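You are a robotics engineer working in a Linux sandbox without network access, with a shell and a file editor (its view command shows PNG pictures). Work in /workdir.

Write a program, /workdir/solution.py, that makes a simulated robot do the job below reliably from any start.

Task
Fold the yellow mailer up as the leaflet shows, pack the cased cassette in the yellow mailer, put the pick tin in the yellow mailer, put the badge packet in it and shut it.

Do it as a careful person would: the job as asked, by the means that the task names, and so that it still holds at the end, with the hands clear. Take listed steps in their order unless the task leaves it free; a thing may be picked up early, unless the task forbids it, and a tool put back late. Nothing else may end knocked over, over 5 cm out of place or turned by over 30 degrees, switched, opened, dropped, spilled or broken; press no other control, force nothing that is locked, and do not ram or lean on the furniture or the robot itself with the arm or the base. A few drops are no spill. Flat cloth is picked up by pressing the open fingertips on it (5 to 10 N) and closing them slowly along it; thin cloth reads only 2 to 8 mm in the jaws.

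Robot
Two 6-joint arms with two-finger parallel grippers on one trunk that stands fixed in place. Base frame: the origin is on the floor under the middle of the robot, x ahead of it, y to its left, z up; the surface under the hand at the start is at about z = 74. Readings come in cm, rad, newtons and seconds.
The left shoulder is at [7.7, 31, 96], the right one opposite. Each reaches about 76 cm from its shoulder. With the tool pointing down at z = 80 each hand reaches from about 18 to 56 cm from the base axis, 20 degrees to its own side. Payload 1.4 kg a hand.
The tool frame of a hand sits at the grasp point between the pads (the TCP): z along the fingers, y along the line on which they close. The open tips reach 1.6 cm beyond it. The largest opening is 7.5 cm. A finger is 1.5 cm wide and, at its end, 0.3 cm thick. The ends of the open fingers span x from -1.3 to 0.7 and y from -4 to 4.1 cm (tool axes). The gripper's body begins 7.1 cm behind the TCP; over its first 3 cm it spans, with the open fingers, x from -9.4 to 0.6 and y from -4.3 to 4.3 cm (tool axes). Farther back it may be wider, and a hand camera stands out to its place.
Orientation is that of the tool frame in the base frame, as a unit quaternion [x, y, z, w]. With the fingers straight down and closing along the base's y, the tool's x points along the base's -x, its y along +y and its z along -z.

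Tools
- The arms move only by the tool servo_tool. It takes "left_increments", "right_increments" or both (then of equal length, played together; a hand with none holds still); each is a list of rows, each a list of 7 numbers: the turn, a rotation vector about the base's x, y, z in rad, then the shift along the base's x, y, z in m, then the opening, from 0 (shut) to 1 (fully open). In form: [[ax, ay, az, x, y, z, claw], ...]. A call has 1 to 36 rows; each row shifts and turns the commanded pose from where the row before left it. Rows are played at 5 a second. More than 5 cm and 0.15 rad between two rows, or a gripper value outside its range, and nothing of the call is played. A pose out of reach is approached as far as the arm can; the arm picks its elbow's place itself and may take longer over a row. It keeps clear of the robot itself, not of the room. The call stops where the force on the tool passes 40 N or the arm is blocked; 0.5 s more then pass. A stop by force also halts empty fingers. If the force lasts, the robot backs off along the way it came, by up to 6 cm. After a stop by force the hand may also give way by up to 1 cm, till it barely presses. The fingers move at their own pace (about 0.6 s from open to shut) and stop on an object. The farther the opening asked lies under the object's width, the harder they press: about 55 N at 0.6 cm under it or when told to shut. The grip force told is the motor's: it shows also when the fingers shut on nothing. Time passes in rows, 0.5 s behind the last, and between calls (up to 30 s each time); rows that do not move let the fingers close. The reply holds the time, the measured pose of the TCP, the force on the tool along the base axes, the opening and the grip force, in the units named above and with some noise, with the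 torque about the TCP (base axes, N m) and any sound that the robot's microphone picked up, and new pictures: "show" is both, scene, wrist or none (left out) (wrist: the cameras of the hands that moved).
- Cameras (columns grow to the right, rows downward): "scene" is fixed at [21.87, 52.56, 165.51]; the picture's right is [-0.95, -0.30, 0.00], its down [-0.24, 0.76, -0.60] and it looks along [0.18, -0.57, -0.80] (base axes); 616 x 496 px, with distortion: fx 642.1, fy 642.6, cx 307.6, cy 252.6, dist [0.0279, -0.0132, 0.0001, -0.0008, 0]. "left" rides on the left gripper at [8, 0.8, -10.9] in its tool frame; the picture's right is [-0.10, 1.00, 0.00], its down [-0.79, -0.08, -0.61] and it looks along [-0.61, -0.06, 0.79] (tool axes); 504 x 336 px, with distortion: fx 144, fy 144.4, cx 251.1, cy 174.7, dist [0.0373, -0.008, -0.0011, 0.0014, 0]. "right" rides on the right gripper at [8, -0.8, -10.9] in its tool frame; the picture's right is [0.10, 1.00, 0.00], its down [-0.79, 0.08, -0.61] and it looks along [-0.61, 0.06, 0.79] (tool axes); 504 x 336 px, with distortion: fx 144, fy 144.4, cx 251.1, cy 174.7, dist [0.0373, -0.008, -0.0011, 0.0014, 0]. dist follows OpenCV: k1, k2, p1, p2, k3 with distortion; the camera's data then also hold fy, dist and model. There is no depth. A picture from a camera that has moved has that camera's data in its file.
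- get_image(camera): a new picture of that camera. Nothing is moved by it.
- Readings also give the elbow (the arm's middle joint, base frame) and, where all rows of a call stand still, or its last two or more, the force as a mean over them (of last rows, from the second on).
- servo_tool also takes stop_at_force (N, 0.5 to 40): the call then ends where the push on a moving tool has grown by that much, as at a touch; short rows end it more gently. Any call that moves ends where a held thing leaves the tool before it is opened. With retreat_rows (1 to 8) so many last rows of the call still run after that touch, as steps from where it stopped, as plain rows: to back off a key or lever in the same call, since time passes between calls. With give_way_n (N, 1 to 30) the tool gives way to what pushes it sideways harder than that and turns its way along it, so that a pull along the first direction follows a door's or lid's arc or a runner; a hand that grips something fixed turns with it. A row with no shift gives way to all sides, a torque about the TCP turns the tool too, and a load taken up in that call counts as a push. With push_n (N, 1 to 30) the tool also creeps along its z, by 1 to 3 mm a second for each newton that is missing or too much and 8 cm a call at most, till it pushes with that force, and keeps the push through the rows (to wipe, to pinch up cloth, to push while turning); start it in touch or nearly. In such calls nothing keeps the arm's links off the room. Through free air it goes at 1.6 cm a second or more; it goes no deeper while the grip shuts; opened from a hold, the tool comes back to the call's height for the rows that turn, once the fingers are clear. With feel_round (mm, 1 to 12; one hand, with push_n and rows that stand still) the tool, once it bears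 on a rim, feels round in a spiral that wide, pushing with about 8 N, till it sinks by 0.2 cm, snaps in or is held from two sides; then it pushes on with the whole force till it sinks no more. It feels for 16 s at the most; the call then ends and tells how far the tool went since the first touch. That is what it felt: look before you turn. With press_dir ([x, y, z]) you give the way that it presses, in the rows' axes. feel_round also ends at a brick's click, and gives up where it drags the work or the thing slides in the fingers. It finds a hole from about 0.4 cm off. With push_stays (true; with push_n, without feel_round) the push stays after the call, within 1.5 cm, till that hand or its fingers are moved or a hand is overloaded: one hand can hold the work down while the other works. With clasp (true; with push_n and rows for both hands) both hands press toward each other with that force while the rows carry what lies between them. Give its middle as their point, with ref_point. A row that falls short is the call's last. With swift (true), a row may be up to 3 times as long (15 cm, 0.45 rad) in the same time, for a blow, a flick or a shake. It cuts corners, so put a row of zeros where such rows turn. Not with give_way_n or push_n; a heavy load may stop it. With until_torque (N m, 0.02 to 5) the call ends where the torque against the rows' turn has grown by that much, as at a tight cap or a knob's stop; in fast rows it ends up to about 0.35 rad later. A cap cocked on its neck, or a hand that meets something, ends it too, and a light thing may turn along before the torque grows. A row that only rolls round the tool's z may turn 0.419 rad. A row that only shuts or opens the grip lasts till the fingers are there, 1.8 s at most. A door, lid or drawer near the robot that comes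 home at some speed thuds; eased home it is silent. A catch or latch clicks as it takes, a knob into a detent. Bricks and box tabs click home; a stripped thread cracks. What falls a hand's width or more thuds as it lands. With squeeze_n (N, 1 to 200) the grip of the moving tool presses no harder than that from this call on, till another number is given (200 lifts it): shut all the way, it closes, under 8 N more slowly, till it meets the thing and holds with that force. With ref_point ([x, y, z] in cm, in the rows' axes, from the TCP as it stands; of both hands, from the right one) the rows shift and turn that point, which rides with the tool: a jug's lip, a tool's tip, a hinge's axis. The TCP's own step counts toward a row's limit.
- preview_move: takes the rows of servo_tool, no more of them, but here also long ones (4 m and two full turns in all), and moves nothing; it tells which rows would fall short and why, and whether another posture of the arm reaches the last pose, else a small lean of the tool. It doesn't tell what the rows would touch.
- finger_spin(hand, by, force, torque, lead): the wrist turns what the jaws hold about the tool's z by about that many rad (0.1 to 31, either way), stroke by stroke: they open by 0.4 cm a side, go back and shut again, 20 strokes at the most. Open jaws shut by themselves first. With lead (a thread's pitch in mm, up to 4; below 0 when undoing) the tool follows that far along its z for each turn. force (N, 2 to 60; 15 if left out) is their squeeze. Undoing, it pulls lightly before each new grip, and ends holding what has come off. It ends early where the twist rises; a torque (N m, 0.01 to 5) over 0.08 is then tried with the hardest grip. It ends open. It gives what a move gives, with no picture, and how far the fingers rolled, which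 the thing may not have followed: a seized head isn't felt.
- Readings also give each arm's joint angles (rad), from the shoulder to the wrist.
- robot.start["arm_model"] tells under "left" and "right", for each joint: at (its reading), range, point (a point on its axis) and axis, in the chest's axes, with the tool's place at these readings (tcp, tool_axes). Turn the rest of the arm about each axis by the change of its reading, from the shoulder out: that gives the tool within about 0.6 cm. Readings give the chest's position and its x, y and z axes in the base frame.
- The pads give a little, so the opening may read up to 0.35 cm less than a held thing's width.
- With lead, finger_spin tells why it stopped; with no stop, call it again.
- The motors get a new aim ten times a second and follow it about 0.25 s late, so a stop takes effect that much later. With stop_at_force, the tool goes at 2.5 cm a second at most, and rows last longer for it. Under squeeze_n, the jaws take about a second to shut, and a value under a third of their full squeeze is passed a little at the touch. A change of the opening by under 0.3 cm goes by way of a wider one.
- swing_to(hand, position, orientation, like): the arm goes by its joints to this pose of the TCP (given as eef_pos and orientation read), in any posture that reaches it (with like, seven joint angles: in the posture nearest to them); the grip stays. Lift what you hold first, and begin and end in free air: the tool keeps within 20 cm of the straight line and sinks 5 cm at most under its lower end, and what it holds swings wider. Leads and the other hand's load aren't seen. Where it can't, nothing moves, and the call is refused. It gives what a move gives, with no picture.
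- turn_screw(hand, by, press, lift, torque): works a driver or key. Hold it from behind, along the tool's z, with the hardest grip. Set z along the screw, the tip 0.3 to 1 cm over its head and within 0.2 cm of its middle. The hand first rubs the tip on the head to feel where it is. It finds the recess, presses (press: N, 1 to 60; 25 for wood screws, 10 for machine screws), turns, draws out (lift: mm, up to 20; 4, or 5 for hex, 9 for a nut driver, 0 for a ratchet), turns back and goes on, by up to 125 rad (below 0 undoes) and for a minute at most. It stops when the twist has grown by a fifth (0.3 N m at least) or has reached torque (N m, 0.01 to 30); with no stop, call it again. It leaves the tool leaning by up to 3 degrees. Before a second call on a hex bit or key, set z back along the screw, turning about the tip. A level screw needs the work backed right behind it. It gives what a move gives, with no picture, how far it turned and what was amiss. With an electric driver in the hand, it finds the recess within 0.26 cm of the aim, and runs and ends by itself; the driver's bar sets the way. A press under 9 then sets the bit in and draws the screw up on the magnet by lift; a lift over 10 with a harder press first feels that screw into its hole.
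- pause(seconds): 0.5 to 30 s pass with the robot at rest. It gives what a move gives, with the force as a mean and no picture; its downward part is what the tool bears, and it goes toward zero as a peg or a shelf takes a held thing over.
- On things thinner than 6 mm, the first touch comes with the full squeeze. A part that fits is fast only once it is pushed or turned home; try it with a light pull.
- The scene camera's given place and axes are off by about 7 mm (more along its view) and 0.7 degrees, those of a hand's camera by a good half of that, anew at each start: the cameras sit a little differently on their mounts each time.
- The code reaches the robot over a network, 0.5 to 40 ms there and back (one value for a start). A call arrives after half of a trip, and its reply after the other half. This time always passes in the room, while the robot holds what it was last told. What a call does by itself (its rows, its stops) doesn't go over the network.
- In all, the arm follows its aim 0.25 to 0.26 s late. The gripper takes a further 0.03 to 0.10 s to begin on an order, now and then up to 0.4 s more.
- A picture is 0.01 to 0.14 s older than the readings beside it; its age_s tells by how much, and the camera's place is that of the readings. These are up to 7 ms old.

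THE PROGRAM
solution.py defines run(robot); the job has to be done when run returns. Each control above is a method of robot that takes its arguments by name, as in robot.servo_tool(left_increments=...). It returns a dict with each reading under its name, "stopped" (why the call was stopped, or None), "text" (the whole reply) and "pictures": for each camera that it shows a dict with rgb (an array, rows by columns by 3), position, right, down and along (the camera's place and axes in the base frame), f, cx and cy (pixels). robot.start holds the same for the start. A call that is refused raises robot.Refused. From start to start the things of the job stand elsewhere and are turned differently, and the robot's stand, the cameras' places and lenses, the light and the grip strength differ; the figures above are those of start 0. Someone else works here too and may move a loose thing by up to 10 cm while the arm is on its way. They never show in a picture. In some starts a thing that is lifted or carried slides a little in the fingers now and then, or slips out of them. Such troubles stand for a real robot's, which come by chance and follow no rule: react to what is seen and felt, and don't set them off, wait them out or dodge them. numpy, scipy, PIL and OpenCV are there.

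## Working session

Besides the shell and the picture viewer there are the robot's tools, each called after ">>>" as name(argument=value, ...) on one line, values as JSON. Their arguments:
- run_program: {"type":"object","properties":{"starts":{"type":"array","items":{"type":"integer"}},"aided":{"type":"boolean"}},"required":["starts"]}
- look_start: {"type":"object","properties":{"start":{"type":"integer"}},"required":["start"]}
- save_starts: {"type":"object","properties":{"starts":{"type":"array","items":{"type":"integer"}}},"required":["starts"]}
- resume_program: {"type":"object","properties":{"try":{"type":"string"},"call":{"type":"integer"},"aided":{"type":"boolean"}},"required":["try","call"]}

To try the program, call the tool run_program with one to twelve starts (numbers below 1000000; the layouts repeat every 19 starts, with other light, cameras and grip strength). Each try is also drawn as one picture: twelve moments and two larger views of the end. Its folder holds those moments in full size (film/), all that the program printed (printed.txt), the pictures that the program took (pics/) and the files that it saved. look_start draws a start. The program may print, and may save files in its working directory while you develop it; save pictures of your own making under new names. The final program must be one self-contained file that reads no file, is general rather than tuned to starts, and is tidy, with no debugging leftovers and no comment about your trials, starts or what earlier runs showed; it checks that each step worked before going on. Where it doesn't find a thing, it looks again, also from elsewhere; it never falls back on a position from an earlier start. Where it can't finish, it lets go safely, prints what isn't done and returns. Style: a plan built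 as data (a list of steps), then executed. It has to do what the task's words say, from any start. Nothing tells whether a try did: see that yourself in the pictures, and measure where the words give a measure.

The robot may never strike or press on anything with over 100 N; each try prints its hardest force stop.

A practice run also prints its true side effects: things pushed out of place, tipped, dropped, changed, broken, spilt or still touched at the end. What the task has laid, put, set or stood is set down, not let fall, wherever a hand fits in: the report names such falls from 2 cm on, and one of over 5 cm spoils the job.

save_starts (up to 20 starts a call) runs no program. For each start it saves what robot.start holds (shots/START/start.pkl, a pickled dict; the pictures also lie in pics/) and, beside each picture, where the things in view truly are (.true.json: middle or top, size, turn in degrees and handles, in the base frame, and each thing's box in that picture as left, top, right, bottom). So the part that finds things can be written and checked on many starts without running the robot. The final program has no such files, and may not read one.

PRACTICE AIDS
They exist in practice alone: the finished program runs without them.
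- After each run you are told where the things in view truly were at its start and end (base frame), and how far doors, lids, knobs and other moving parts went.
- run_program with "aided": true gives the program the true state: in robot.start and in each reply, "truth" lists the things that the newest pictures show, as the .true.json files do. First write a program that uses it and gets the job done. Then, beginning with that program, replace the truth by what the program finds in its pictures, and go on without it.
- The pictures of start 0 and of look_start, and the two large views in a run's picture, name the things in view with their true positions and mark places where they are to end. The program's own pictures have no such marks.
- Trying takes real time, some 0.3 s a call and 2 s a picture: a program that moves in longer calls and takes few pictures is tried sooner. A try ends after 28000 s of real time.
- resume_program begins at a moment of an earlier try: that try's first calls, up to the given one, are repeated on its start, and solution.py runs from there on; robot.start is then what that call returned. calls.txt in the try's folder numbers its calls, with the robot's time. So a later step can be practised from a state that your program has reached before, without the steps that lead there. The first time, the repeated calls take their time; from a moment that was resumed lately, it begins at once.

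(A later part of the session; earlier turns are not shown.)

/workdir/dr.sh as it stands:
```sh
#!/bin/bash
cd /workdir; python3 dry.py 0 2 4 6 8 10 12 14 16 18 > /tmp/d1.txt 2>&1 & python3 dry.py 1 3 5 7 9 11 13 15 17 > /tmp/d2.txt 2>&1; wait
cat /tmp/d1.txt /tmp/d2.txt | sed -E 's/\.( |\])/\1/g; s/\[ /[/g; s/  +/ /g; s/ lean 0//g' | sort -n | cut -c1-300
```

```bash
cd /workdir && cat dev/a_kin.py dev/b_move.py dev/c_model.py
```

```text
import re
from collections import namedtuple
from contextlib import suppress
from itertools import islice, product

import cv2
import numpy as np
from scipy.spatial.transform import Rotation

# Lengths are in cm. Angles are in degrees, except for joint angles and rotation vectors.
TABLE = 74.0
JAWS = 7.5
SIDES = {"right": 1, "left": -1}
OTHER = {"right": "left", "left": "right"}
X, Y, Z = np.eye(3)


# ---------------------------------------------------------------- geometry

def unit(v):
    v = np.asarray(v, float)
    return v / np.linalg.norm(v)


def spin(vector):
    return cv2.Rodrigues(np.asarray(vector, float))[0]


def spin_vector(matrix):
    return Rotation.from_matrix(matrix).as_rotvec()


def turn(axis, degrees):
    return spin(np.asarray(axis, float) * np.radians(degrees))


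def frame(position=(0, 0, 0), rotation=None):
    pose = np.eye(4)
    pose[:3, 3] = position
    if rotation is not None:
        pose[:3, :3] = rotation
    return pose


def about(point, axis, degrees):
    rotation = turn(axis, degrees)
    return frame(point - rotation @ point, rotation)


def nudge(six):
    return frame(six[:3], spin(six[3:]))


def invert(pose):
    return frame(-pose[:3, :3].T @ pose[:3, 3], pose[:3, :3].T)


def carry(pose, points):
    return np.asarray(points, float) @ pose[:3, :3].T + pose[:3, 3]


def blend(a, b, share):
    twist = spin_vector(b[:3, :3] @ a[:3, :3].T)
    return frame(a[:3, 3] + share * (b[:3, 3] - a[:3, 3]), spin(share * twist) @ a[:3, :3])


def gap(a, b):
    """Shift and rotation vector that lead from pose a to pose b."""
    return np.r_[b[:3, 3] - a[:3, 3], spin_vector(b[:3, :3] @ a[:3, :3].T)]


def lever(arm):
    """Maps a small shift and turn at one point to the shift and turn at another, this far from it."""
    matrix = np.eye(6)
    matrix[:3, 3:] = [[0, arm[2], -arm[1]], [-arm[2], 0, arm[0]], [arm[1], -arm[0], 0]]
    return matrix


def wrap(degrees, period=360):
    return (degrees + period / 2) % period - period / 2


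def heading(degrees):
    return np.array([np.cos(np.radians(degrees)), np.sin(np.radians(degrees)), 0.0])


def bearing(pose):
    """The heading of a pose's x axis."""
    return np.degrees(np.arctan2(pose[1, 0], pose[0, 0]))


def level(pose):
    """The pose set down flat on the table."""
    return frame((*pose[:2, 3], TABLE), turn(Z, bearing(pose)))


def attitude(yaw, lean=0.0, toward=0.0):
    """Tool axes: fingers down, the hand's back toward yaw, then the fingers leant toward a heading."""
    return turn(heading(toward - 90), lean) @ turn(Z, yaw) @ np.diag([-1.0, 1.0, -1.0])


# ---------------------------------------------------------------- arm model

class Kinematics:
    """An arm's chain, with small unknown errors at every link and at the camera's mount."""

    JOINTS = [0, 1, 3, 4, 5, 6]
    WRIST = np.array([-4.4, 0.0, -16.7])
    SPREAD = np.r_[[0.6] * 3, np.radians([0.65] * 3),                       # the arm's foot
                   [0.14] * 18,                                             # link lengths
                   np.radians([0.45, 0.45, 0.45, 2.0, 2.0, 2.0]),           # joint zeros
                   [0.3] * 3, np.radians([0.35] * 3)]                       # camera mount

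    def __init__(self, model, chest):
        self.zero = np.array(model["at"])[self.JOINTS]
        self.limits = np.array(model["range"])[self.JOINTS]
        self.points = np.array(model["point"])[self.JOINTS] + chest
        self.axes = np.array([unit(model["axis"][j]) for j in self.JOINTS])
        tool = Rotation.from_matrix(np.array(model["tool_axes"]).T).as_matrix()
        self.tool = frame(model["tcp"] + chest, tool)
        self.error = np.zeros(len(self.SPREAD))
        self.sense = np.sign(self.axes[0, 2])

    def links(self, q):
        """Nominal joint points, joint axes, link rotations and the tool's pose."""
        pose, points, axes, rotations = np.eye(4), [], [], []
        for point, axis, angle in zip(self.points, self.axes, np.degrees(q - self.zero)):
            pose = pose @ about(point, axis, angle)
            points.append(carry(pose, point))
            axes.append(pose[:3, :3] @ axis)
            rotations.append(pose[:3, :3])
        return np.array(points), np.array(axes), rotations, pose @ self.tool

    def nominal(self, q):
        return self.links(q)[3]

    def sensitivity(self, q):
        """The nominal tool pose, and how each error parameter shifts and turns it."""
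        points, axes, rotations, tool = self.links(q)
        tcp = tool[:3, 3]
        slope = np.zeros((6, len(self.SPREAD)))
        slope[:, :6] = lever(tcp - points[0])
        slope[:3, 6:24] = np.hstack(rotations)
        slope[:, 24:30] = np.r_[np.cross(axes, tcp - points).T, axes.T]
        return tool, slope

    def actual(self, pose):
        """Where the tool truly is when it reads this pose."""
        offset = self.sensitivity(self.solve(pose)[0])[1] @ self.error
        return frame(pose[:3, 3] + offset[:3], spin(offset[3:]) @ pose[:3, :3])

    def solve(self, pose):
        """Joint angles for a nominal pose, and the room left to the nearest joint limit (rad)."""
        wrist = carry(pose, self.WRIST) - self.points[0]
        azimuth = np.arctan2(wrist[1], wrist[0])
        local = spin(-azimuth * Z) @ pose[:3, :3]
        pitch = np.arctan2(-local[2, 2], local[0, 2])
        sway = np.arcsin(np.clip(local[1, 2], -1, 1))
        bent = spin(pitch * Y) @ spin(sway * Z) @ spin(np.pi / 2 * Y)
        twist = bent.T @ local
        roll = np.arctan2(twist[1, 0], twist[0, 0])
        out = np.hypot(*wrist[:2]) - 2.0 - 7.3 * np.cos(pitch)
        up = wrist[2] + self.points[0, 2] - self.points[1, 2] + 7.3 * np.sin(pitch)
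        upper, fore, crook = 26.4, 25.22, 0.2402
        cosine = (out ** 2 + up ** 2 - upper ** 2 - fore ** 2) / (2 * upper * fore)
        bend = np.arccos(np.clip(cosine, -1, 1))
        shoulder = np.arctan2(out, up) - np.arctan2(fore * np.sin(bend), upper + fore * np.cos(bend))
        elbow = bend + crook
        q = np.array([self.sense * azimuth, shoulder, elbow, pitch - shoulder - elbow + np.pi / 2,
                      np.pi / 2 - self.sense * sway, self.sense * roll])
        room = min((q - self.limits[:, 0]).min(), (self.limits[:, 1] - q).min(), 2 * (0.96 - cosine))
        return q, room

    def command_for(self, pose):
        """The pose to command so that the tool truly gets to this one."""
        command = pose
        for _ in range(2):
            offset = self.sensitivity(self.solve(command)[0])[1] @ self.error
            command = frame(pose[:3, 3] - offset[:3], spin(-offset[3:]) @ pose[:3, :3])
        return command


# ---------------------------------------------------------------- moving

class Trouble(Exception):
    """A step did not work out."""


class Hands:
    """Both arms: their commanded poses, their readings, and moves given as true poses."""

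    CORNERS = np.array([*product((-9.4, 0.6), (-4.3, 4.3), (-7.1, -10)), *product((6.7, 9.3), (-2, 2), (-9.6, -12.2)),
                        *product((-7.4, -1.4), (-3, 3), [-20])])

    def __init__(self, robot):
        self.robot = robot
        self.reading = robot.start
        chest = np.array(robot.start["chest position"])
        self.arm = {side: Kinematics(robot.start["arm_model"][side], chest) for side in SIDES}
        self.command = {side: self.read_pose(side) for side in SIDES}
        self.aim = dict(self.command)
        self.opening = {side: JAWS for side in SIDES}
        self.clicks = 0

    def read_pose(self, side):
        rotation = Rotation.from_quat(self.reading[side + "_orientation"]).as_matrix()
        return frame(self.reading[side + "_eef_pos"], rotation)

    def pose(self, side):
        return self.arm[side].actual(self.read_pose(side))

    def force(self, side):
        return np.array(self.reading[side + "_force"])

    def width(self, side):
        return self.reading[side + "_gripper_width"]

    def reaches(self, side, *poses):
        """Whether the arm gets to all these poses with the hand clear of the table and of the robot's shelf."""
        for pose in poses:
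            x, y, z = carry(pose, self.CORNERS).T
            if z.min() < TABLE + 0.8 or np.any((x < 17.5) & (abs(y) < 43) & (z < 88)):
                return False
            arm = self.arm[side]
            if arm.solve(pose)[1] < 0 or arm.solve(arm.command_for(pose))[1] < 0.05:
                return False
        return True

    @staticmethod
    def row(start, end, opening):
        step = gap(start, end)
        return [*map(float, np.r_[step[3:], step[:3] / 100, np.clip(opening / JAWS, 0, 1)])]

    def play(self, rows, **options):
        """Sends each hand's rows of (command pose, opening); returns why and in which row the arms stopped early."""
        for first in range(0, len(next(iter(rows.values()))), 36):
            increments = {}
            for side in rows:
                increments[side + "_increments"] = []
                for pose, opening in rows[side][first:first + 36]:
                    increments[side + "_increments"].append(self.row(self.command[side], pose, opening))
                    self.command[side], self.opening[side] = pose, opening
            self.reading = self.robot.servo_tool(**increments, **options)
            lines, stopped = self.reading["text"].splitlines(), self.reading["stopped"]
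            self.clicks += sum(line.count("click") for line in lines if "heard" in line)
            if stopped:
                number = re.search(r"row (\d+)", stopped)
                row = first + (int(number[1]) - 1 if number else 0)
                self.opening.update({side: path[min(row, len(path) - 1)][1] for side, path in rows.items()})
                self.take_up()
                return stopped, row
            for side in rows:
                miss = np.linalg.norm(gap(self.read_pose(side), self.command[side]) * (1, 1, 1, 12, 12, 12))
                if miss > 3 and any(f"{side} hand out of reach" in line for line in lines):
                    return f"fell short with the {side} hand", first
        return None, None

    def gets_to(self, side, pose):
        """Whether the robot would take a hand to a true pose, with the other hand where it is."""
        row = self.row(self.command[side], self.arm[side].command_for(pose), self.opening[side])
        return "fall short" not in self.robot.preview_move(**{side + "_increments": [row]})["text"]

    def reset(self, side):
        """Makes the robot's commanded pose the one noted here, which a stop may have parted."""
        pose = self.command[side]
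        with suppress(self.robot.Refused):
            self.reading = self.robot.swing_to(hand=side, position=pose[:3, 3].tolist(),
                                               orientation=Rotation.from_matrix(pose[:3, :3]).as_quat().tolist(),
                                               like=list(self.reading[side + "_joint angles"]))

    def take_up(self):
        """After a stop: commands both hands to stay where they are."""
        for side in SIDES:
            self.command[side] = self.read_pose(side)
            self.reset(side)

    def wait(self, seconds):
        """Lets time pass. A stop takes the pressure off both hands, so they then press again."""
        self.reading = self.robot.pause(seconds=seconds)
        if self.reading["stopped"]:
            self.take_up()
            self.move({side: [(self.aim[side], self.opening[side])] for side in SIDES}, step=0.7)

    def move(self, paths, step=4.0, rest=0, resumes=3, **options):
        """Moves hands together along straight legs through their lists of (true pose, opening)."""
        rows, aims, legs = {side: [] for side in paths}, dict(self.aim), []
        for leg in range(max(len(path) for path in paths.values())):
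            goals = {side: path[min(leg, len(path) - 1)] for side, path in paths.items()}
            starts = {side: rows[side][-1] if rows[side] else (self.command[side], self.opening[side]) for side in paths}
            ends = {side: self.arm[side].command_for(goals[side][0]) for side in paths}
            spans = [gap(starts[side][0], ends[side]) for side in paths]
            count = max(max(np.linalg.norm(s[:3]) / step, np.linalg.norm(s[3:]) / 0.13) for s in spans)
            count = max(1, int(np.ceil(count - 0.1)))
            legs += [leg] * count
            for side, (goal, opening) in goals.items():
                start, before = starts[side]
                rows[side] += [(blend(start, ends[side], share), before + share * (opening - before))
                               for share in np.arange(1, count + 1) / count]
                aims[side] = goal
        for side in rows:
            for pose, _ in rows[side]:
                if self.arm[side].solve(pose)[1] < 0:
                    raise Trouble(f"the {side} hand cannot reach {pose[:3, 3].round()}")
        self.aim = aims
        stopped, row = self.play({side: rows[side] + rows[side][-1:] * rest for side in rows}, **options)
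        if stopped:
            # Card that snaps out from between open fingers ends a call, though nothing was meant to be held.
            snapped = "left the tool" in stopped and all(self.opening[side] for side in paths if f"{side} hand" in stopped)
            if not (snapped and resumes):
                raise Trouble(f"the arms {stopped}")
            leg = legs[min(row, len(legs) - 1)]
            left = {side: paths.get(side, [])[leg:] or [(aims[side], self.opening[side])] for side in SIDES}
            self.aim = {side: self.pose(side) for side in SIDES}
            self.move(left, step, rest, resumes - 1, **options)

# ---------------------------------------------------------------- the mailer
# Its frame has the origin under the middle of the base, x to the right and y toward the lid.
# The base's own fold angle tells how far the weight of the lid has rocked the mailer back.

CARD = 0.3


def mirrored(half):
    return half + [(-x, y) for x, y in half[::-1]]


def cut_pattern():
    """Each panel's parent, the way it sticks out, its crease's distance that way, and its flat outline."""
    panels = {
        "base": (None, -Y, -5.9, mirrored([(9.32, -5.9), (9.32, 5.9)])),
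        "front wall": ("base", -Y, 5.9, mirrored([(0.2, -12.1), (0.8, -12.4), (1.1, -13.15), (9, -13.15), (9, -5.9)])),
        "back wall": ("base", Y, 5.9, mirrored([(9, 5.9), (9, 13.2)])),
        "lid": ("back wall", Y, 13.2, mirrored([(8.3, 13.2), (8.3, 24.75)])),
        "tuck": ("lid", Y, 24.75, mirrored([(7.85, 24.75), (7.8, 29.5), (7.5, 30.5), (6.8, 31.2), (5.8, 31.55)])),
    }
    ear = [(9, 6.2), (14, 6.2), (14.35, 6.6), (14.35, 11.4), (11.9, 12.8), (9, 13)]
    inner = [(17.32, -5.6), (24.25, -5.35), (24.25, -4.1), (24.55, -4.1), (24.55, -2.1), (24.25, -2.1)]
    wing = [(8.18, 13.45), (9.5, 13.7), (10.7, 14.3), (12, 15.3), (13.3, 16.7), (14.6, 18.3), (14.6, 21.75),
            (8.18, 24.1)]
    for side, sign in SIDES.items():
        for name, parent, crease, outline in [
            ("front ear", "front wall", 9, [(x, -y) for x, y in ear[::-1]]),
            ("back ear", "back wall", 9, ear),
            ("outer wall", "base", 9.32, [(9.32, -6), (16.63, -6), (16.63, 6), (9.32, 6)]),
            ("wall top", f"{side} outer wall", 16.63, [(16.63, -5.65), (17.32, -5.65), (17.32, 5.65), (16.63, 5.65)]),
            ("inner wall", f"{side} wall top", 17.32, inner + [(x, -y) for x, y in inner[::-1]]),
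            ("lid wing", "lid", 8.18, wing),
        ]:
            panels[f"{side} {name}"] = (parent, sign * X, crease, [(sign * x, y) for x, y in outline[::sign]])
    return panels


PANELS = cut_pattern()


def placement(name, folds):
    """Takes a panel from its place in the flat blank to its place under these fold angles."""
    if name is None:
        return np.eye(4)
    parent, outward, crease, _ = PANELS[name]
    return placement(parent, folds) @ about(outward * crease + Z * CARD / 2, np.cross(outward, Z), folds.get(name, 0))


def spot(name, folds, x, y, z=0.0):
    """Where a point of a panel gets to; z is 0 on its outer face."""
    return carry(placement(name, folds), [x, y, z])
```

```bash
cd /workdir && (./dr.sh > /tmp/dr_out.txt 2>&1 &) ; cat dev/d_sight.py
```

```text
# ---------------------------------------------------------------- pictures

def beads(*rods):
    """Rows of (x, y, z, radius) strung along rods, each given by its two end balls."""
    return np.vstack([np.linspace(a, b, 2 + int(np.linalg.norm(np.subtract(a, b)[:3]) / min(a[3], b[3])))
                      for a, b in rods])


def arm_balls(arm, pose, opening):
    """Balls that cover an arm whose tool is at this pose."""
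    joints, axes = arm.links(arm.solve(arm.command_for(pose))[0])[:2]
    motor = joints[4] + 6.5 * np.sign(arm.axes[4, 0]) * axes[4]
    links = beads(*[([*a, 6.0], [*b, 5.5]) for a, b in zip(joints[:3], joints[1:4])],
                  ([*joints[3], 4.5], [*motor, 4.5]), ([*joints[4], 4.0], [*motor, 4.5]))
    rods = [((-4.4, 0, -11, 3.6), (-4.4, 0, -21, 4.0)), ((0, 0, -11, 1.2), (8, 0, -11, 1.2)),
            ((8, -0.8, -11, 2.2), (8, 0.8, -11, 2.2))]
    rods += [((x, -3.6, -8.3, 2.3), (x, 3.6, -8.3, 2.3)) for x in (-1, -4.4, -7.8)]
    rods += [((0, sign * (opening / 2 + 0.2), 1.1, 1.0), (x, sign * (opening / 2 + 1.3), -6.2, 2.0))
             for sign in (-1, 1) for x in (-0.5, -3.5, -6.5)]
    hand = beads(*rods)
    return np.vstack([links, np.c_[carry(pose, hand[:, :3]), hand[:, 3]]])


def robot_balls(hands):
    """Balls that cover the robot, to tell which parts of a picture it hides."""
    shelf = beads(*[((x, -40, 83.2, 4.8), (x, 40, 83.2, 4.8)) for x in (12.7, 6, -1)])
    return np.vstack([shelf, *[arm_balls(hands.arm[side], hands.pose(side), hands.width(side)) for side in SIDES]])


class View:
    """A picture with its camera, and how the errors of arms and mounts displace that camera."""

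    COARSE = 4

    def __init__(self, picture, slope, errors, balls):
        self.rgb = cv2.GaussianBlur(picture["rgb"].astype(np.float32), (0, 0), 0.6)
        self.given = frame(picture["position"], np.c_[picture["right"], picture["down"], picture["along"]])
        self.lens = np.array([[picture["f"], 0, picture["cx"]], [0, picture["fy"], picture["cy"]], [0, 0, 1]])
        self.dist = np.array(picture["dist"], float)
        self.slope = slope
        self.displace(slope @ errors)
        green, blue = self.rgb[..., 1], self.rgb[..., 2]
        yellow = (np.minimum(green, self.rgb[..., 0]) - blue) / (green + 12)
        self.layers = np.dstack([yellow, np.log(green + 12), self.clear_range(balls)])
        some = self.rgb[::6, ::6].reshape(-1, 3)
        grey = some[(some.min(1) > 0.62 * some.max(1)) & (some.min(1) > 50) & (some.max(1) < 245)]
        white = np.median(np.r_[grey / grey[:, 1:2], np.ones((20, 3))], 0)
        self.hsv = cv2.cvtColor((self.rgb / white / 255).astype(np.float32), cv2.COLOR_RGB2HSV)

    def displace(self, six):
        self.pose = frame(self.given[:3, 3] + six[:3], spin(six[3:]) @ self.given[:3, :3])
        self.eye = self.pose[:3, 3]

    def rays(self, pixels):
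        flat = cv2.undistortPoints(np.asarray(pixels, float).reshape(-1, 1, 2), self.lens, self.dist)[:, 0]
        rays = np.c_[flat, np.ones(len(flat))] @ self.pose[:3, :3].T
        return rays / np.linalg.norm(rays, axis=1, keepdims=True)

    def pixels(self, points):
        """Where points show in the picture; far outside it if they are not in front of the lens."""
        local = carry(invert(self.pose), points)
        depth = np.maximum(local[..., 2], 1e-3)
        x, y = local[..., 0] / depth, local[..., 1] / depth
        k1, k2, p1, p2, _ = self.dist
        r2 = x * x + y * y
        radial = 1 + k1 * r2 + k2 * r2 * r2
        flat = np.stack([x * radial + 2 * p1 * x * y + p2 * (r2 + 2 * x * x),
                         y * radial + 2 * p2 * x * y + p1 * (r2 + 2 * y * y)], -1)
        limit = 1.1 * np.sum((self.lens[:2, 2] / self.lens[0, 0]) ** 2)
        return np.where((r2 < limit)[..., None], flat * np.diag(self.lens)[:2] + self.lens[:2, 2], -1e4)

    def clear_range(self, balls):
        """For each pixel, how far the camera sees before the robot is in the way."""
        height, width = self.rgb.shape[:2]
        grid = (np.mgrid[:height // self.COARSE, :width // self.COARSE] + 0.5) * self.COARSE - 0.5
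        rays = self.rays(np.dstack(grid[::-1]))
        clear = np.full(len(rays), 500.0)
        for *centre, radius in balls:
            centre = centre - self.eye
            distance = np.linalg.norm(centre)
            if distance > radius + 2.5:
                covered = rays @ centre > np.sqrt(distance ** 2 - radius ** 2)
                clear[covered] = np.minimum(clear[covered], distance - radius / 2)
        clear = clear.reshape(grid.shape[1:]).astype(np.float32)
        return cv2.resize(clear, (width, height), interpolation=cv2.INTER_NEAREST)

    def sample(self, pixels, layers=None):
        pixels = pixels.astype(np.float32)
        return cv2.remap(self.layers if layers is None else layers, pixels[..., 0], pixels[..., 1], cv2.INTER_LINEAR)


# ---------------------------------------------------------------- finding the mailer

class Outline:
    """Points along the edges of all panels, and a map that tells which panel lies where in the blank."""

    SCALE, MARGIN = 10, 36
    NAMES = list(PANELS)
    GRID = np.array([[x, y, 0] for x in np.arange(-24, 25, 3) for y in np.arange(-12, 32, 2.5)], float)

    def __init__(self):
        self.map = np.full([2 * self.SCALE * self.MARGIN] * 2, 255, np.uint8)
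        owner, points, tangents = [], [], []
        for index, (_, _, _, corners) in enumerate(PANELS.values()):
            corners = np.array(corners, float)
            cv2.fillPoly(self.map, [np.round((corners + self.MARGIN) * self.SCALE).astype(np.int32)], index)
            for a, b in zip(corners, np.roll(corners, -1, 0)):
                count = int(np.linalg.norm(b - a) / 0.8)
                for share in (np.arange(count) + 0.5) / max(count, 1):
                    owner.append(index)
                    points.append([*(a + share * (b - a)), CARD / 2])
                    tangents.append([*unit(b - a), 0])
        self.owner, self.points, self.tangents = np.array(owner), np.array(points), np.array(tangents)
        self.hangs_on = np.eye(len(PANELS), dtype=bool)
        for index, (parent, *_) in enumerate(PANELS.values()):
            if parent:
                self.hangs_on[index] |= self.hangs_on[self.NAMES.index(parent)]

    def panel_at(self, xy):
        cells = np.clip(np.round((xy + self.MARGIN) * self.SCALE), 0, len(self.map) - 1).astype(int)
        return self.map[cells[..., 1], cells[..., 0]]

    def first_hit(self, poses, eye, targets):
        """The first panel on the way from the eye through each target, and how far past the target it is."""
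        rotations = poses[:, :3, :3]
        origins = np.einsum("kji,kj->ki", rotations, eye - poses[:, :3, 3])[:, None]
        rays = (targets - eye) @ rotations
        share = (CARD / 2 - origins[..., 2]) / (rays[..., 2] + 1e-9)
        hit = self.panel_at(origins[..., :2] + share[..., None] * rays[..., :2]) == np.arange(len(poses))[:, None]
        share = np.where(hit & (share > 0), share, np.inf)
        return share.argmin(0), (share.min(0) - 1) * np.linalg.norm(targets - eye, axis=1)

    def edges(self, poses, eye, among=None):
        """Visible edge points: their panel, place, the way across the edge, and whether no card is behind."""
        chosen = slice(None) if among is None else among[self.owner]
        owner = self.owner[chosen]
        rotations = poses[owner, :3, :3]
        points = np.einsum("nij,nj->ni", rotations, self.points[chosen]) + poses[owner, :3, 3]
        tangents = np.einsum("nij,nj->ni", rotations, self.tangents[chosen])
        normals = rotations[:, :, 2]
        across = np.cross(tangents, points - eye)
        broadside = np.linalg.norm(across, axis=1) / np.linalg.norm(points - eye, axis=1)
        across /= np.linalg.norm(across, axis=1, keepdims=True)
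        across *= np.sign((across * np.cross(tangents, normals)).sum(1))[:, None]
        inner = points - 0.1 * across
        points = points + CARD / 2 * normals * np.clip(4 * (across * normals).sum(1), -1, 1)[:, None]
        behind, beyond = self.first_hit(poses, eye, points + 0.3 * across)
        level = (abs((poses[behind, :3, 2] * normals).sum(1)) > 0.95) & (abs(beyond) < 1.5)
        seen = (self.first_hit(poses, eye, inner)[1] > -0.5) & (beyond > -0.7) & ~level & (broadside > 0.3)
        return owner[seen], points[seen], across[seen], np.isinf(beyond[seen])


def edge_profiles(view, points, across, free, reach):
    """Searches across each edge point: offsets in cm, edge strength at each, and the pixels to a cm."""
    centre = view.pixels(points)
    step = (view.pixels(points + 0.02 * across) - centre) / 0.02
    scale = np.linalg.norm(step, axis=1, keepdims=True) + 1e-6
    span = np.clip(scale * reach, 2.0, 45.0)
    offsets = np.linspace(-1, 1, 25) * span
    half = np.maximum(1.3, span / 12)
    before, after = (view.sample(centre[:, None] + (offsets + shift)[..., None] * (step / scale)[:, None])
                     for shift in (-half, half))
    rim = (before[..., 0] - after[..., 0] - 0.08) / 0.25 * (before[..., 0] > 0.45)
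    fold = (abs(before[..., 1] - after[..., 1]) - 0.04) / 0.2 * (np.minimum(before, after)[..., 0] > 0.4)
    shown = np.minimum(before, after)[..., 2] > np.linalg.norm(points - view.eye, axis=1)[:, None]
    shown &= shown[:, 12:13]
    return offsets / scale, np.maximum(np.where(free[:, None], rim, fold), 0) * shown, scale[:, 0], shown[:, 12]


class Mailer:
    """What is known of the mailer, and of the errors of arms and cameras, from all pictures so far."""

    PER_ARM = len(Kinematics.SPREAD)
    WOBBLE = np.r_[[0.09] * 3, np.radians([0.16] * 3)]

    def __init__(self, hands):
        self.hands = hands
        self.outline = Outline()
        self.pose = frame((38, 0, TABLE))
        self.folds, self.locked = dict.fromkeys(PANELS, 0.0), {"base"}
        spread = np.r_[Kinematics.SPREAD, Kinematics.SPREAD, [0.6] * 3, np.radians([0.5] * 3)]
        self.errors, self.certainty = np.zeros(len(spread)), np.diag(spread ** -2.0)

    def columns(self, side):
        first = list(SIDES).index(side) * self.PER_ARM
        return slice(first, first + self.PER_ARM)

    def view(self, camera, picture):
        slope = np.zeros((6, len(self.errors)))
        if camera in SIDES:
            arm = self.hands.arm[camera]
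            tool, part = arm.sensitivity(arm.solve(self.hands.read_pose(camera))[0])
            part = lever(picture["position"] - tool[:3, 3]) @ part
            part[:, -6:] = np.kron(np.eye(2), tool[:3, :3])
            slope[:, self.columns(camera)] = part
        else:
            slope[:, -6:] = np.eye(6)
        return View(picture, slope, self.errors, robot_balls(self.hands))

    def covers(self, points):
        """Which points, given in the mailer's frame, lie under the flat blank."""
        return self.outline.panel_at(points[..., :2]) < 255

    def panel_poses(self, **changed):
        return np.array([self.pose @ placement(name, {**self.folds, **changed}) for name in PANELS])

    def search(self, views, radius, swing):
        """Finds the mailer on the table, within a radius and a turn of where it was, by the yellow in the pictures."""
        owner = self.outline.panel_at(Outline.GRID[:, :2])
        flat, owner = Outline.GRID[owner < 255], owner[owner < 255]
        poses = np.array([placement(name, self.folds) for name in PANELS])[owner]
        points = np.einsum("nij,nj->ni", poses[:, :3, :3], flat) + poses[:, :3, 3]
        for cell, angle in ((2.5, 10), (1, 3)):
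            steps = np.arange(-round(radius / cell), round(radius / cell) + 1) * cell
            shifts, best = np.array([[x, y, 0] for x in steps for y in steps]), (-np.inf, None)
            for yaw in np.arange(-round(swing / angle), round(swing / angle) + 1) * angle:
                pose = level(self.pose) @ frame(rotation=turn(Z, yaw))
                places, score = carry(pose, points) + shifts[:, None], 0
                for view in views:
                    seen = view.sample(view.pixels(places))
                    shown = seen[..., 2] > np.linalg.norm(places - view.eye, axis=2)
                    score = score + (np.clip((seen[..., 0] - 0.55) * 10, -1, 1) * shown).sum(1)
                best = max(best, (score.max(), frame(shifts[score.argmax()]) @ pose), key=lambda entry: entry[0])
            self.pose, radius, swing = best[1], 3, 9

    def track(self, views, doubt, ranges):
        """Fits the pose, known to within doubt, and the folds named in ranges; tells if the pictures bear it out."""
        pose, folds = self.pose, self.folds
        spread = (doubt, doubt, 0.1, 1, 1, 3 * doubt)
        rockings = (0, folds["back wall"]) if 8 < folds["back wall"] < 70 else (0,)
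        for radius in (0, 12):
            fits = []
            for rocked in rockings:
                self.pose, self.folds = level(pose), {**folds, "base": rocked}
                if radius:
                    self.search(views, radius, 40)
                loose = self.settle(views, spread, ranges)
                found, count = np.array([self.support([view]) for view in views]).T
                fits.append((found.sum() / (count.sum() + 15), self.pose, self.folds, loose, found > 0.5 * count))
            share, self.pose, self.folds, loose, agrees = max(fits, key=lambda entry: entry[0])
            if share > 0.55:
                good = [view for view, agreed in zip(views, agrees) if agreed]
                self.errors, self.certainty = self.fit(good, (1, 0.6, 0.4, 0.3), spread, loose)
                for side in SIDES:
                    self.hands.arm[side].error = self.errors[self.columns(side)]
                for view in views:
                    view.displace(view.slope @ self.errors)
                return True
        self.pose, self.folds = pose, folds
        return False

    def settle(self, views, spread, ranges):
        """Fits the sure panels first, then each unsure fold, then all together; returns the slack of the folds."""
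        loose = dict.fromkeys(("base", "back wall"), 8) if self.folds["base"] else {}
        ranges = {name: limits for name, limits in ranges.items() if name not in loose}
        sure = ~self.outline.hangs_on[:, [Outline.NAMES.index(name) for name in ranges]].any(1)
        self.fit(views, np.geomspace(1.5 * spread[0] + 0.5, 0.5, int(5 + 2 * spread[0])), spread, loose, sure)
        guesses = [{}]
        if any(PANELS[name][0] in ranges for name in ranges):
            guesses += [dict(zip(ranges, ends)) for ends in zip(*ranges.values())]
        self.folds.update(max((self.scan(views, ranges, guess) for guess in guesses), key=lambda entry: entry[0])[1])
        loose.update(dict.fromkeys(ranges, 6))
        self.fit(views, (1, 0.7, 0.5, 0.4), spread, loose)
        return loose

    def support(self, views, name=None, **changed):
        """How many of the visible edge points of a panel and those on it lie on an edge, and how many there are."""
        among = self.outline.hangs_on[:, Outline.NAMES.index(name or "base")]
        poses, found, count = self.panel_poses(**changed), 0.0, 0
        for view in views:
            _, points, across, free = self.outline.edges(poses, view.eye, among)
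            if len(points):
                offsets, strength, _, shown = edge_profiles(view, points, across, free, 0.3)
                found += (np.minimum(strength, 1) * (1 - 0.3 * np.linspace(-1, 1, 25) ** 2)).max(1).sum()
                count += shown.sum()
        return found, count

    def scan(self, views, ranges, guess):
        """From a guess, finds fold by fold the angles that the pictures bear out best; returns a score and these."""
        folds = dict(guess)
        for name, (low, high) in ranges.items():
            angles = np.arange(low, high + 1, 4.0)
            found, count = np.array([self.support(views, name, **{**folds, name: angle}) for angle in angles]).T
            folds[name] = angles[np.argmax(found - 0.45 * count - abs(angles - self.folds[name]) / 30)]
        found, count = self.support(views, **folds)
        return found - 0.45 * count, folds

    def fit(self, views, reaches, doubt, loose=(), among=None):
        """Moves pose and folds onto the edges seen, and returns what these tell of the errors."""
        known, first = len(self.errors), 6 + len(PANELS)
        slack = [dict(loose).get(name, 0.05 if name in self.locked else 1.5) for name in PANELS]
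        spread = np.r_[doubt[:3], np.radians([*doubt[3:], *slack]), np.ones(known), np.tile(self.WOBBLE, len(views))]
        shared = slice(first, first + known)
        prior = np.diag(spread ** -2.0)
        prior[shared, shared] = self.certainty
        start, start_folds, change = self.pose, np.array(list(self.folds.values())), np.zeros(len(spread))
        for reach in reaches:
            normal, pull, poses = prior.copy(), -prior @ change, self.panel_poses()
            for index, view in enumerate(views):
                own = slice(first + known + 6 * index, first + known + 6 * index + 6)
                view.displace(view.slope @ (self.errors + change[shared]) + change[own])
                rows, offsets, weights = self.measure(view, poses, reach, among)
                mapping = np.zeros((first + 6, len(spread)))
                mapping[:first, :first] = np.eye(first)
                mapping[first:, shared], mapping[first:, own] = view.slope, np.eye(6)
                normal += mapping.T @ (rows.T * weights @ rows) @ mapping
                pull += mapping.T @ (rows.T * weights @ offsets)
            change += np.linalg.solve(normal, pull)
            self.pose = frame(start[:3, 3] + change[:3], spin(change[3:6]) @ start[:3, :3])
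            self.folds = dict(zip(PANELS, start_folds + np.degrees(change[6:first])))
        return self.errors + change[shared], np.linalg.inv(np.linalg.inv(normal)[shared, shared])

    def measure(self, view, poses, reach, among):
        """Offsets of the edges in a picture, their weights, and how pose, folds and camera would move them."""
        owner, points, across, free = self.outline.edges(poses, view.eye, among)
        offsets, strength, scale, _ = edge_profiles(view, points, across, free, reach)
        peak = np.minimum(strength, 1.5) * (1 - 0.6 * np.linspace(-1, 1, 25) ** 2)
        near = abs(np.arange(25) - peak.argmax(1)[:, None]) <= 1 + 12 / np.clip(scale * reach, 2, 45)[:, None]
        offset = (offsets * near * strength ** 3).sum(1) / ((near * strength ** 3).sum(1) + 1e-9)
        noise = (0.6 / scale) ** 2 + np.where(free, 0.12, 0.3) ** 2 + (0.25 * reach) ** 2
        weights = np.minimum(peak.max(1), 1) / noise / (1 + offset ** 2 / (0.1 * reach ** 2 + (0.8 / scale) ** 2))
        moment = np.cross(points, across)
        hinges = np.zeros((len(points), len(PANELS)))
        for index, (_, outward, crease, _) in enumerate(PANELS.values()):
            axis, pivot = poses[index, :3, :3] @ np.cross(outward, Z), carry(poses[index], outward * crease)
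            hinges[:, index] = (moment - np.cross(pivot, across)) @ axis * self.outline.hangs_on[owner, index]
        rows = np.c_[across, moment - np.cross(self.pose[:3, 3], across), hinges,
                     -across, np.cross(view.eye, across) - moment]
        return rows, offset, weights
```

```bash
cd /workdir && cat dev/e_items.py dev/f_job.py
```

```text
# ---------------------------------------------------------------- finding the things to pack

class Item:
    """A box-shaped thing of one colour. Its frame is at its middle, with x along it and y across the grip."""

    def __init__(self, name, side, slot, sizes, hue, coloured):
        """The slot is the item's x in the box; it is coloured from its top down to the given depth."""
        self.name, self.side, self.slot, self.sizes, self.hue, self.coloured = name, side, slot, sizes, hue, coloured
        self.size, self.pose = np.array(sizes[0]), None
        self.stuck = self.lifted = self.packed = False

    def footprint(self, pose, along, across):
        """Points that cover the item at a pose, with these margins."""
        half = self.size[:2] / 2 + (along, across)
        return carry(pose, [(*(half * shares), 0) for shares in product(np.linspace(-1, 1, 7), repeat=2)])

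    def covers(self, points, margin):
        return (abs(carry(invert(self.pose), points)[..., :2]) < self.size[:2] / 2 + margin).all(-1)

    def hides(self, points, eye):
        """Which points of the table the item hides from an eye."""
        return np.any([self.covers(points + (eye - points) * height / (eye[2] - TABLE), 0.6)
                       for height in np.arange(1.0, self.size[2] + 1)], axis=0)

    def mask(self, view):
        hue, saturation, value = np.moveaxis(view.hsv, 2, 0)
        centre, width, vivid = self.hue
        vivid = np.where(view.layers[..., 2] < 400, 0.35, vivid)        # the robot's grey can be tinted
        mask = ((abs(wrap(hue - centre)) < width) & (saturation > vivid) & (value > 0.16)).astype(np.uint8)
        for contour in cv2.findContours(mask, cv2.RETR_EXTERNAL, cv2.CHAIN_APPROX_SIMPLE)[0]:
            cv2.drawContours(mask, [contour], 0, 1, cv2.FILLED)
        return cv2.morphologyEx(mask, cv2.MORPH_CLOSE, np.ones((3, 3), np.uint8)) > 0

    def area_in_box(self, view, box, reach):
        """How many square cm of the item's colour a picture shows in the box, from its front wall to this y."""
        rows, columns = np.nonzero(self.mask(view))
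        if not len(rows):
            return 0.0
        eye, rays = carry(invert(box), view.eye), view.rays(np.c_[columns, rows])
        local = rays @ box[:3, :3]
        rim, floor = ((z - eye[2]) / np.minimum(local[:, 2:], -1e-3) for z in (7.4, 1.9))
        inside = (abs(eye + rim * local)[:, :2] < (8.4, 5.8)).all(1) & ((eye + floor * local)[:, 1] < reach)
        return np.sum(((floor[:, 0] / view.lens[0, 0]) ** 2 * (rays @ view.pose[:3, 2]) ** 3)[inside])

    def evidence(self, view, mask, centre):
        """Rays through the unhidden pixels round a place, and which of these pixels have the item's colour."""
        distance = np.linalg.norm(centre - view.eye)
        corners = view.pixels(centre + 0.62 * self.size[0] * np.array(list(product((-1, 1), repeat=3))))
        corners = corners[corners[:, 0] > -5e3]
        if len(corners) < 4:
            return np.zeros((0, 3)), np.zeros(0, bool)
        low, high = (np.clip(edge, 0, mask.shape[::-1]).astype(int) for edge in (corners.min(0), corners.max(0)))
        stride = 1 + int(np.sqrt(np.prod(high - low) / 4000))
        rows, columns = np.mgrid[low[1]:high[1]:stride, low[0]:high[0]:stride].reshape(2, -1)
        shown = (view.layers[rows, columns, 2] > distance + 3) | mask[rows, columns]
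        rows, columns = rows[shown], columns[shown]
        rays = view.rays(np.c_[columns, rows]) if len(rows) else np.zeros((0, 3))
        near = np.linalg.norm(np.cross(rays, centre - view.eye), axis=1) < 0.5 * self.size[0] + 3.5
        return rays[near], mask[rows, columns][near]

    def overlap(self, pose, samples):
        """Intersection over union of the item's silhouettes and its colour."""
        high = self.size / 2
        low = np.r_[-high[:2], high[2] - min(self.coloured, self.size[2])]
        shared, total = 0, 0
        for eye, rays, coloured in samples:
            origin, local = carry(invert(pose), eye), rays @ pose[:3, :3] + 1e-9
            a, b = (low - origin) / local, (high - origin) / local
            enter = np.minimum(a, b)
            hit = enter.max(1) < np.maximum(a, b).min(1)
            counted = ~(hit & (enter.argmax(1) == 2) & (self.size[2] > self.size[1]))
            shared += np.sum(hit & coloured & counted)
            total += np.sum((hit | coloured) & counted)
        return shared / (total + 40)

    def fit(self, views, pose, turns=(0,)):
        """Shifts and turns a pose till the silhouettes match; returns the match and the pose."""
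        samples = [(view.eye, *self.evidence(view, self.mask(view), pose[:3, 3])) for view in views]
        moves = [sign * move for move in np.diag([1, 1, 0, 0, 0, 0.2])[[0, 1, 5]] for sign in (1, -1)]
        results = []
        for angle in turns:
            best = pose @ frame(rotation=turn(Z, angle))
            match, step = self.overlap(best, samples), 1.0
            while step > 0.06:
                trials = [best @ nudge(step * move) for move in moves]
                matches = [self.overlap(trial, samples) for trial in trials]
                if max(matches) > match:
                    match, best = max(matches), trials[np.argmax(matches)]
                else:
                    step /= 2
            results.append((match, best))
        return max(results, key=lambda result: result[0])

    def search(self, views):
        """Looks over the item's side of the table for it, resting any way it can; returns the best match."""
        best = (0.0, None, self.size)
        for size in self.sizes:
            self.size, places = np.array(size), []
            for view in views:
                _, _, stats, centres = cv2.connectedComponentsWithStats(self.mask(view).astype(np.uint8))
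                for area, ray in zip(stats[1:, 4], view.rays(centres)[1:]):
                    distance = (TABLE + size[2] / 2 - view.eye[2]) / min(ray[2], -1e-3)
                    place = view.eye + distance * ray
                    extent = area * (distance / view.lens[0, 0]) ** 2 * (ray @ view.pose[:3, 2]) ** 3
                    if area > 25 and 3 < extent < 130 and 12 < place[0] < 85 and -60 < SIDES[self.side] * place[1] < 15:
                        places.append((extent, place))
            tried = []
            for _, place in sorted(places, key=lambda entry: -entry[0]):
                if len(tried) < 4 and all(np.linalg.norm(place - other) > 3 for other in tried):
                    tried.append(place)
                    found = (*self.fit(views, frame(place), (0, 45, 90, 135)), self.size)
                    best = max(best, found, key=lambda entry: entry[0])
        match, self.pose, self.size = best
        return match


def things_to_pack():
    return [Item("cased cassette", "right", -1.5, [(10.9, 1.7, 6.9), (10.9, 6.9, 1.7)], (200, 22, 0.19), 7),
            Item("pick tin", "left", 3.2, [(7.1, 4.7, 1.6)], (-6, 16, 0.27), 0.6),
            Item("badge packet", "left", -3.1, [(7.0, 5.0, 1.6)], (145, 53, 0.13), 7)]


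# ---------------------------------------------------------------- free room on the table

class Room:
    """A map, in cells of half a cm, of where the table is free of everything but the things of the job."""

    CELL, CORNER, SHAPE = 0.5, np.array([10.0, -60.0]), (160, 240)

    def __init__(self, views, mailer, items):
        ground = np.dstack([*np.mgrid[:self.SHAPE[0], :self.SHAPE[1]] * self.CELL + self.CORNER[:, None, None],
                            np.full(self.SHAPE, TABLE)])
        busy, seen = 0, 0
        for view in views:
            pixels, distance = view.pixels(ground), np.linalg.norm(ground - view.eye, axis=2)
            layers, hsv = view.sample(pixels), view.sample(pixels, view.hsv)
            hidden = np.any([item.hides(ground, view.eye) for item in items], axis=0) | (layers[..., 2] < distance)
            shown = cv2.erode((~hidden).astype(np.uint8), np.ones((5, 5), np.uint8))
            contrast = cv2.morphologyEx(layers[..., 1], cv2.MORPH_GRADIENT, np.ones((3, 3), np.uint8))
            weight = shown * (view.lens[0, 0] / distance) ** 2 * (view.eye[2] - TABLE) / distance
            busy, seen = busy + weight * ((contrast > 0.13) | (hsv[..., 1] > 0.3)), seen + weight
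        plain = (seen > 0) & (busy < 0.5 * seen)
        blank = mailer.covers(carry(invert(mailer.pose), ground))
        ours = blank | np.any([item.covers(ground, 1.0) for item in items], axis=0)
        ours = cv2.dilate(ours.astype(np.uint8), np.ones((7, 7), np.uint8)) > 0
        free = cv2.morphologyEx((plain | ours).astype(np.uint8), cv2.MORPH_OPEN, np.ones((5, 5), np.uint8))
        labels = cv2.connectedComponents(free, connectivity=4)[1]
        free = labels == np.bincount(labels[blank]).argmax()
        first = free.argmax(0)[free.any(0)]
        self.near = self.CORNER[0] + self.CELL * np.median(first)
        self.free = free & (ground[..., 0] >= self.near)
        # The table's right edge shows poorly, so only what the things stand on now is trusted.
        self.right = min(item.footprint(item.pose, 0.3, 0.3)[:, 1].min() for item in items)

    def is_free(self, points):
        cells = np.round((points[..., :2] - self.CORNER) / self.CELL).astype(int)
        cells = np.clip(cells, 0, np.array(self.SHAPE) - 1)
        return self.free[cells[..., 0], cells[..., 1]]

    def far(self, y):
        """How far ahead the table is free over the width of the lid."""
        xs = np.arange(45, 89, self.CELL)
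        free = self.is_free(np.dstack(np.meshgrid(xs, y + np.arange(-9, 10))))
        return xs[np.argmax(np.r_[free.mean(0)[:-1] < 0.7, True])]


# ---------------------------------------------------------------- the job at hand

WORLD = np.eye(4)

# Opposite corners of the folded tray, of its upright lid with the wings, and of the tuck flap.
OPEN_BOX = [((-9.6, -6.6, 0), (9.6, 6.8, 7.8)), ((-14.7, 6.3, 8), (14.7, 7.8, 18.6)), ((-8, 7, 18), (8, 8.8, 26))]


def put(point, rotation, aside=0.0, depth=1.6):
    """The pose of a tool so turned whose fingertip, this far aside of its middle, is at the point."""
    return frame(np.asarray(point) - rotation @ [0.05, aside, depth], rotation)


def leaning(x, y, z, lean=0):
    """In the mailer's frame: fingertips at a point, with the hand's back and its lean toward the lid."""
    return put((x, y, z), attitude(90, lean, 90))


def raised(pose, height):
    return frame((0, 0, height)) @ pose


def backed(pose, distance):
    return pose @ frame((0, 0, -distance))


def squared(x, y):
    """The mailer's pose at a place on the table, with its lid away from the robot."""
    return frame((x, y, TABLE), turn(Z, -90))


class Job:
    """The robot and what it knows. Paths are lists of (tool pose, opening), by default in the mailer's frame."""

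    def __init__(self, robot):
        self.robot = robot
        self.hands = Hands(robot)
        self.mailer = Mailer(self.hands)
        self.items = {item.name: item for item in things_to_pack()}
        self.room = None
        self.middle = -4.0
        self.packing = False
        self.unsure = {}

    @property
    def folds(self):
        return self.mailer.folds

    @property
    def box(self):
        """The pose of the box while it stands open to be packed."""
        return self.mailer.pose if self.packing else None

    def loose(self, but):
        """The items still on the table, but for one."""
        return [item for item in self.items.values() if item is not but and not item.packed]

    def views(self, *cameras):
        return [self.mailer.view(camera, self.robot.get_image(camera=camera)["pictures"][camera])
                for camera in cameras or ("scene", *SIDES)]

    def expect(self, name, angle, low, high):
        """Notes that a fold is about to change, so that the next look measures it."""
        self.folds[name], self.unsure[name] = angle, (low, high)

    def look(self, doubt=1.0):
        views = self.views()
        if not self.mailer.track(views, doubt, self.unsure):
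            raise Trouble("the mailer does not look as expected")
        self.unsure = {}
        return views

    def move(self, paths, base=None, **options):
        base = self.mailer.pose if base is None else base
        paths = {side: [(base @ pose, opening) for pose, opening in path] for side, path in paths.items()}
        self.hands.move(paths, **options)

    def go(self, side, *path, **options):
        self.move({side: path}, **options)

    def aim(self, side):
        return invert(self.mailer.pose) @ self.hands.aim[side]

    def grip(self, side, opening, **options):
        self.go(side, (self.aim(side), opening), **options)

    def rise(self, side, height=12):
        """Takes a hand straight up to at least this height over the table."""
        now = self.aim(side)
        if now[2, 3] < height - 1:
            self.go(side, (raised(now, height - now[2, 3]), self.hands.opening[side]))

    def pinch(self, side, low, high, **options):
        """Shuts the fingers and makes sure that they hold something of about this thickness."""
        self.grip(side, 0, rest=2, **options)
        self.check_hold(side, low, high)

    def check_hold(self, side, low, high):
        if not low < self.hands.width(side) < high:
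            raise Trouble(f"the {side} fingers read {self.hands.width(side):.1f} cm")

    def reaches(self, side, *poses):
        return self.hands.reaches(side, *[self.mailer.pose @ pose for pose in poses])

    def is_clear(self, side, poses, box, opening=JAWS):
        """Whether a hand, with a thing in it, gets to these poses in the world and keeps off the open box, if any."""
        def clearance(pose):
            balls = np.r_[arm_balls(self.hands.arm[side], pose, opening), [[*pose[:3, 3], min(4, opening)]]]
            points = carry(invert(box), balls[:, :3])
            return min((np.linalg.norm(points - np.clip(points, *corners), axis=1) - balls[:, 3]).min()
                       for corners in OPEN_BOX)

        return self.hands.reaches(side, *poses) and (box is None or all(clearance(pose) > 0.7 for pose in poses))

    def way_round(self, side, start, goal, box):
        """Poses in the world that lead to a goal, as far out from the box as they need to be; None if there are none."""
        if box is None:
            return [goal]
        outward = SIDES[side] * box[:3, 0]
        for distance in (-99, 23, 28, 33):
            way = [frame(outward * max(0, distance - outward @ (pose - box)[:3, 3])) @ pose for pose in (start, goal)]
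            legs = [(a, b, np.linalg.norm(gap(a, b) * (1, 1, 1, 9, 9, 9))) for a, b in zip([start, *way], [*way, goal])]
            poses = [blend(a, b, 1 - along / length) for a, b, length in legs for along in np.arange(0, length - 0.1, 4)]
            if self.is_clear(side, poses, box):
                return [*way, goal]
        return None

    def travel(self, side, goal, opening, **options):
        """Takes a hand to a pose in the world, round the box if that is in the way."""
        way = self.way_round(side, self.hands.aim[side], goal, self.box) or [goal]
        self.go(side, *[(pose, opening) for pose in way], base=WORLD, **options)

    def easiest(self, side, choices, poses_for):
        """The first choice whose poses are all in reach."""
        for choice in choices:
            if self.reaches(side, *poses_for(choice)):
                return choice
        raise Trouble(f"the work is out of the {side} hand's reach")

    def towards(self, place, share=1.0):
        """The motion, in the mailer's frame, that takes the mailer this share of the way to a place."""
        return invert(self.mailer.pose) @ blend(self.mailer.pose, place, share)

    def hold_down(self, side, x, y, lean, opening, depth, asides=(0, 35)):
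        """Presses the fingertips on card that lies on the table, leaning the hand as far as its reach needs."""
        def hand(z, lean, aside):
            return put((x, y, z), attitude(90, lean, 90 + SIDES[side] * aside))

        choices = product([*range(lean, 50, 5), *range(lean - 5, -1, -5)], asides)
        choice = self.easiest(side, choices, lambda choice: [hand(z, *choice) for z in (12, -depth)])
        self.go(side, (hand(12, *choice), opening), (hand(1.5, *choice), opening))
        self.go(side, (hand(CARD - depth, *choice), opening), step=0.7)

    def miss(self, side, pose):
        """The shift, in the mailer's frame, from where the tool is to a pose."""
        return pose[:3, 3] - carry(invert(self.mailer.pose), self.hands.pose(side)[:3, 3])

    def drag(self, paths, extra=6, limit=7.0):
        """Slides pressed fingertips along paths, leading each hand by as much as friction holds it back."""
        leads = dict.fromkeys(paths, np.zeros(3))
        last = len(next(iter(paths.values()))) - 1
        for index in [*range(last), *[last] * extra]:
            self.move({side: [(frame(leads[side]) @ path[index], self.hands.opening[side])] for side, path in paths.items()},
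                      step=1.0)
            misses = {side: self.miss(side, path[index]) * (1, 1, 0) for side, path in paths.items()}
            for side, path in paths.items():
                lead = np.clip(leads[side] + 0.7 * misses[side], -limit, limit)
                ahead = raised(path[min(index + 1, last)], 1)
                leads[side] = next((lead * share for share in (1, 0.75, 0.5) if self.reaches(side, frame(lead * share) @ ahead)), 0 * lead)
            if index == last and np.abs(list(misses.values())).max() < 0.5:
                break
        self.move({side: [(path[-1], self.hands.opening[side])] for side, path in paths.items()})

    def stand_by(self, *sides):
        """Takes hands up and out to the sides, from where their cameras see the work."""
        paths = {}
        for side in sides or SIDES:
            now, opening = self.hands.aim[side], self.hands.opening[side]
            home = put((34, self.middle - SIDES[side] * 21, TABLE + 17), attitude(0, 20, 0))
            rise = max(0, TABLE + 13 - now[2, 3])
            ways = [frame(now[:3, 3] + rise * Z, blend(now, home, share)[:3, :3]) for share in (0, 0.25, 0.5, 1)]
            up = next((way for way in ways if self.hands.reaches(side, way)), home)
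            way = self.way_round(side, up, home, self.box) or [home]
            paths[side] = [(up, opening), *[(pose, 4) for pose in way]]
        self.move(paths, WORLD, squeeze_n=200)
```

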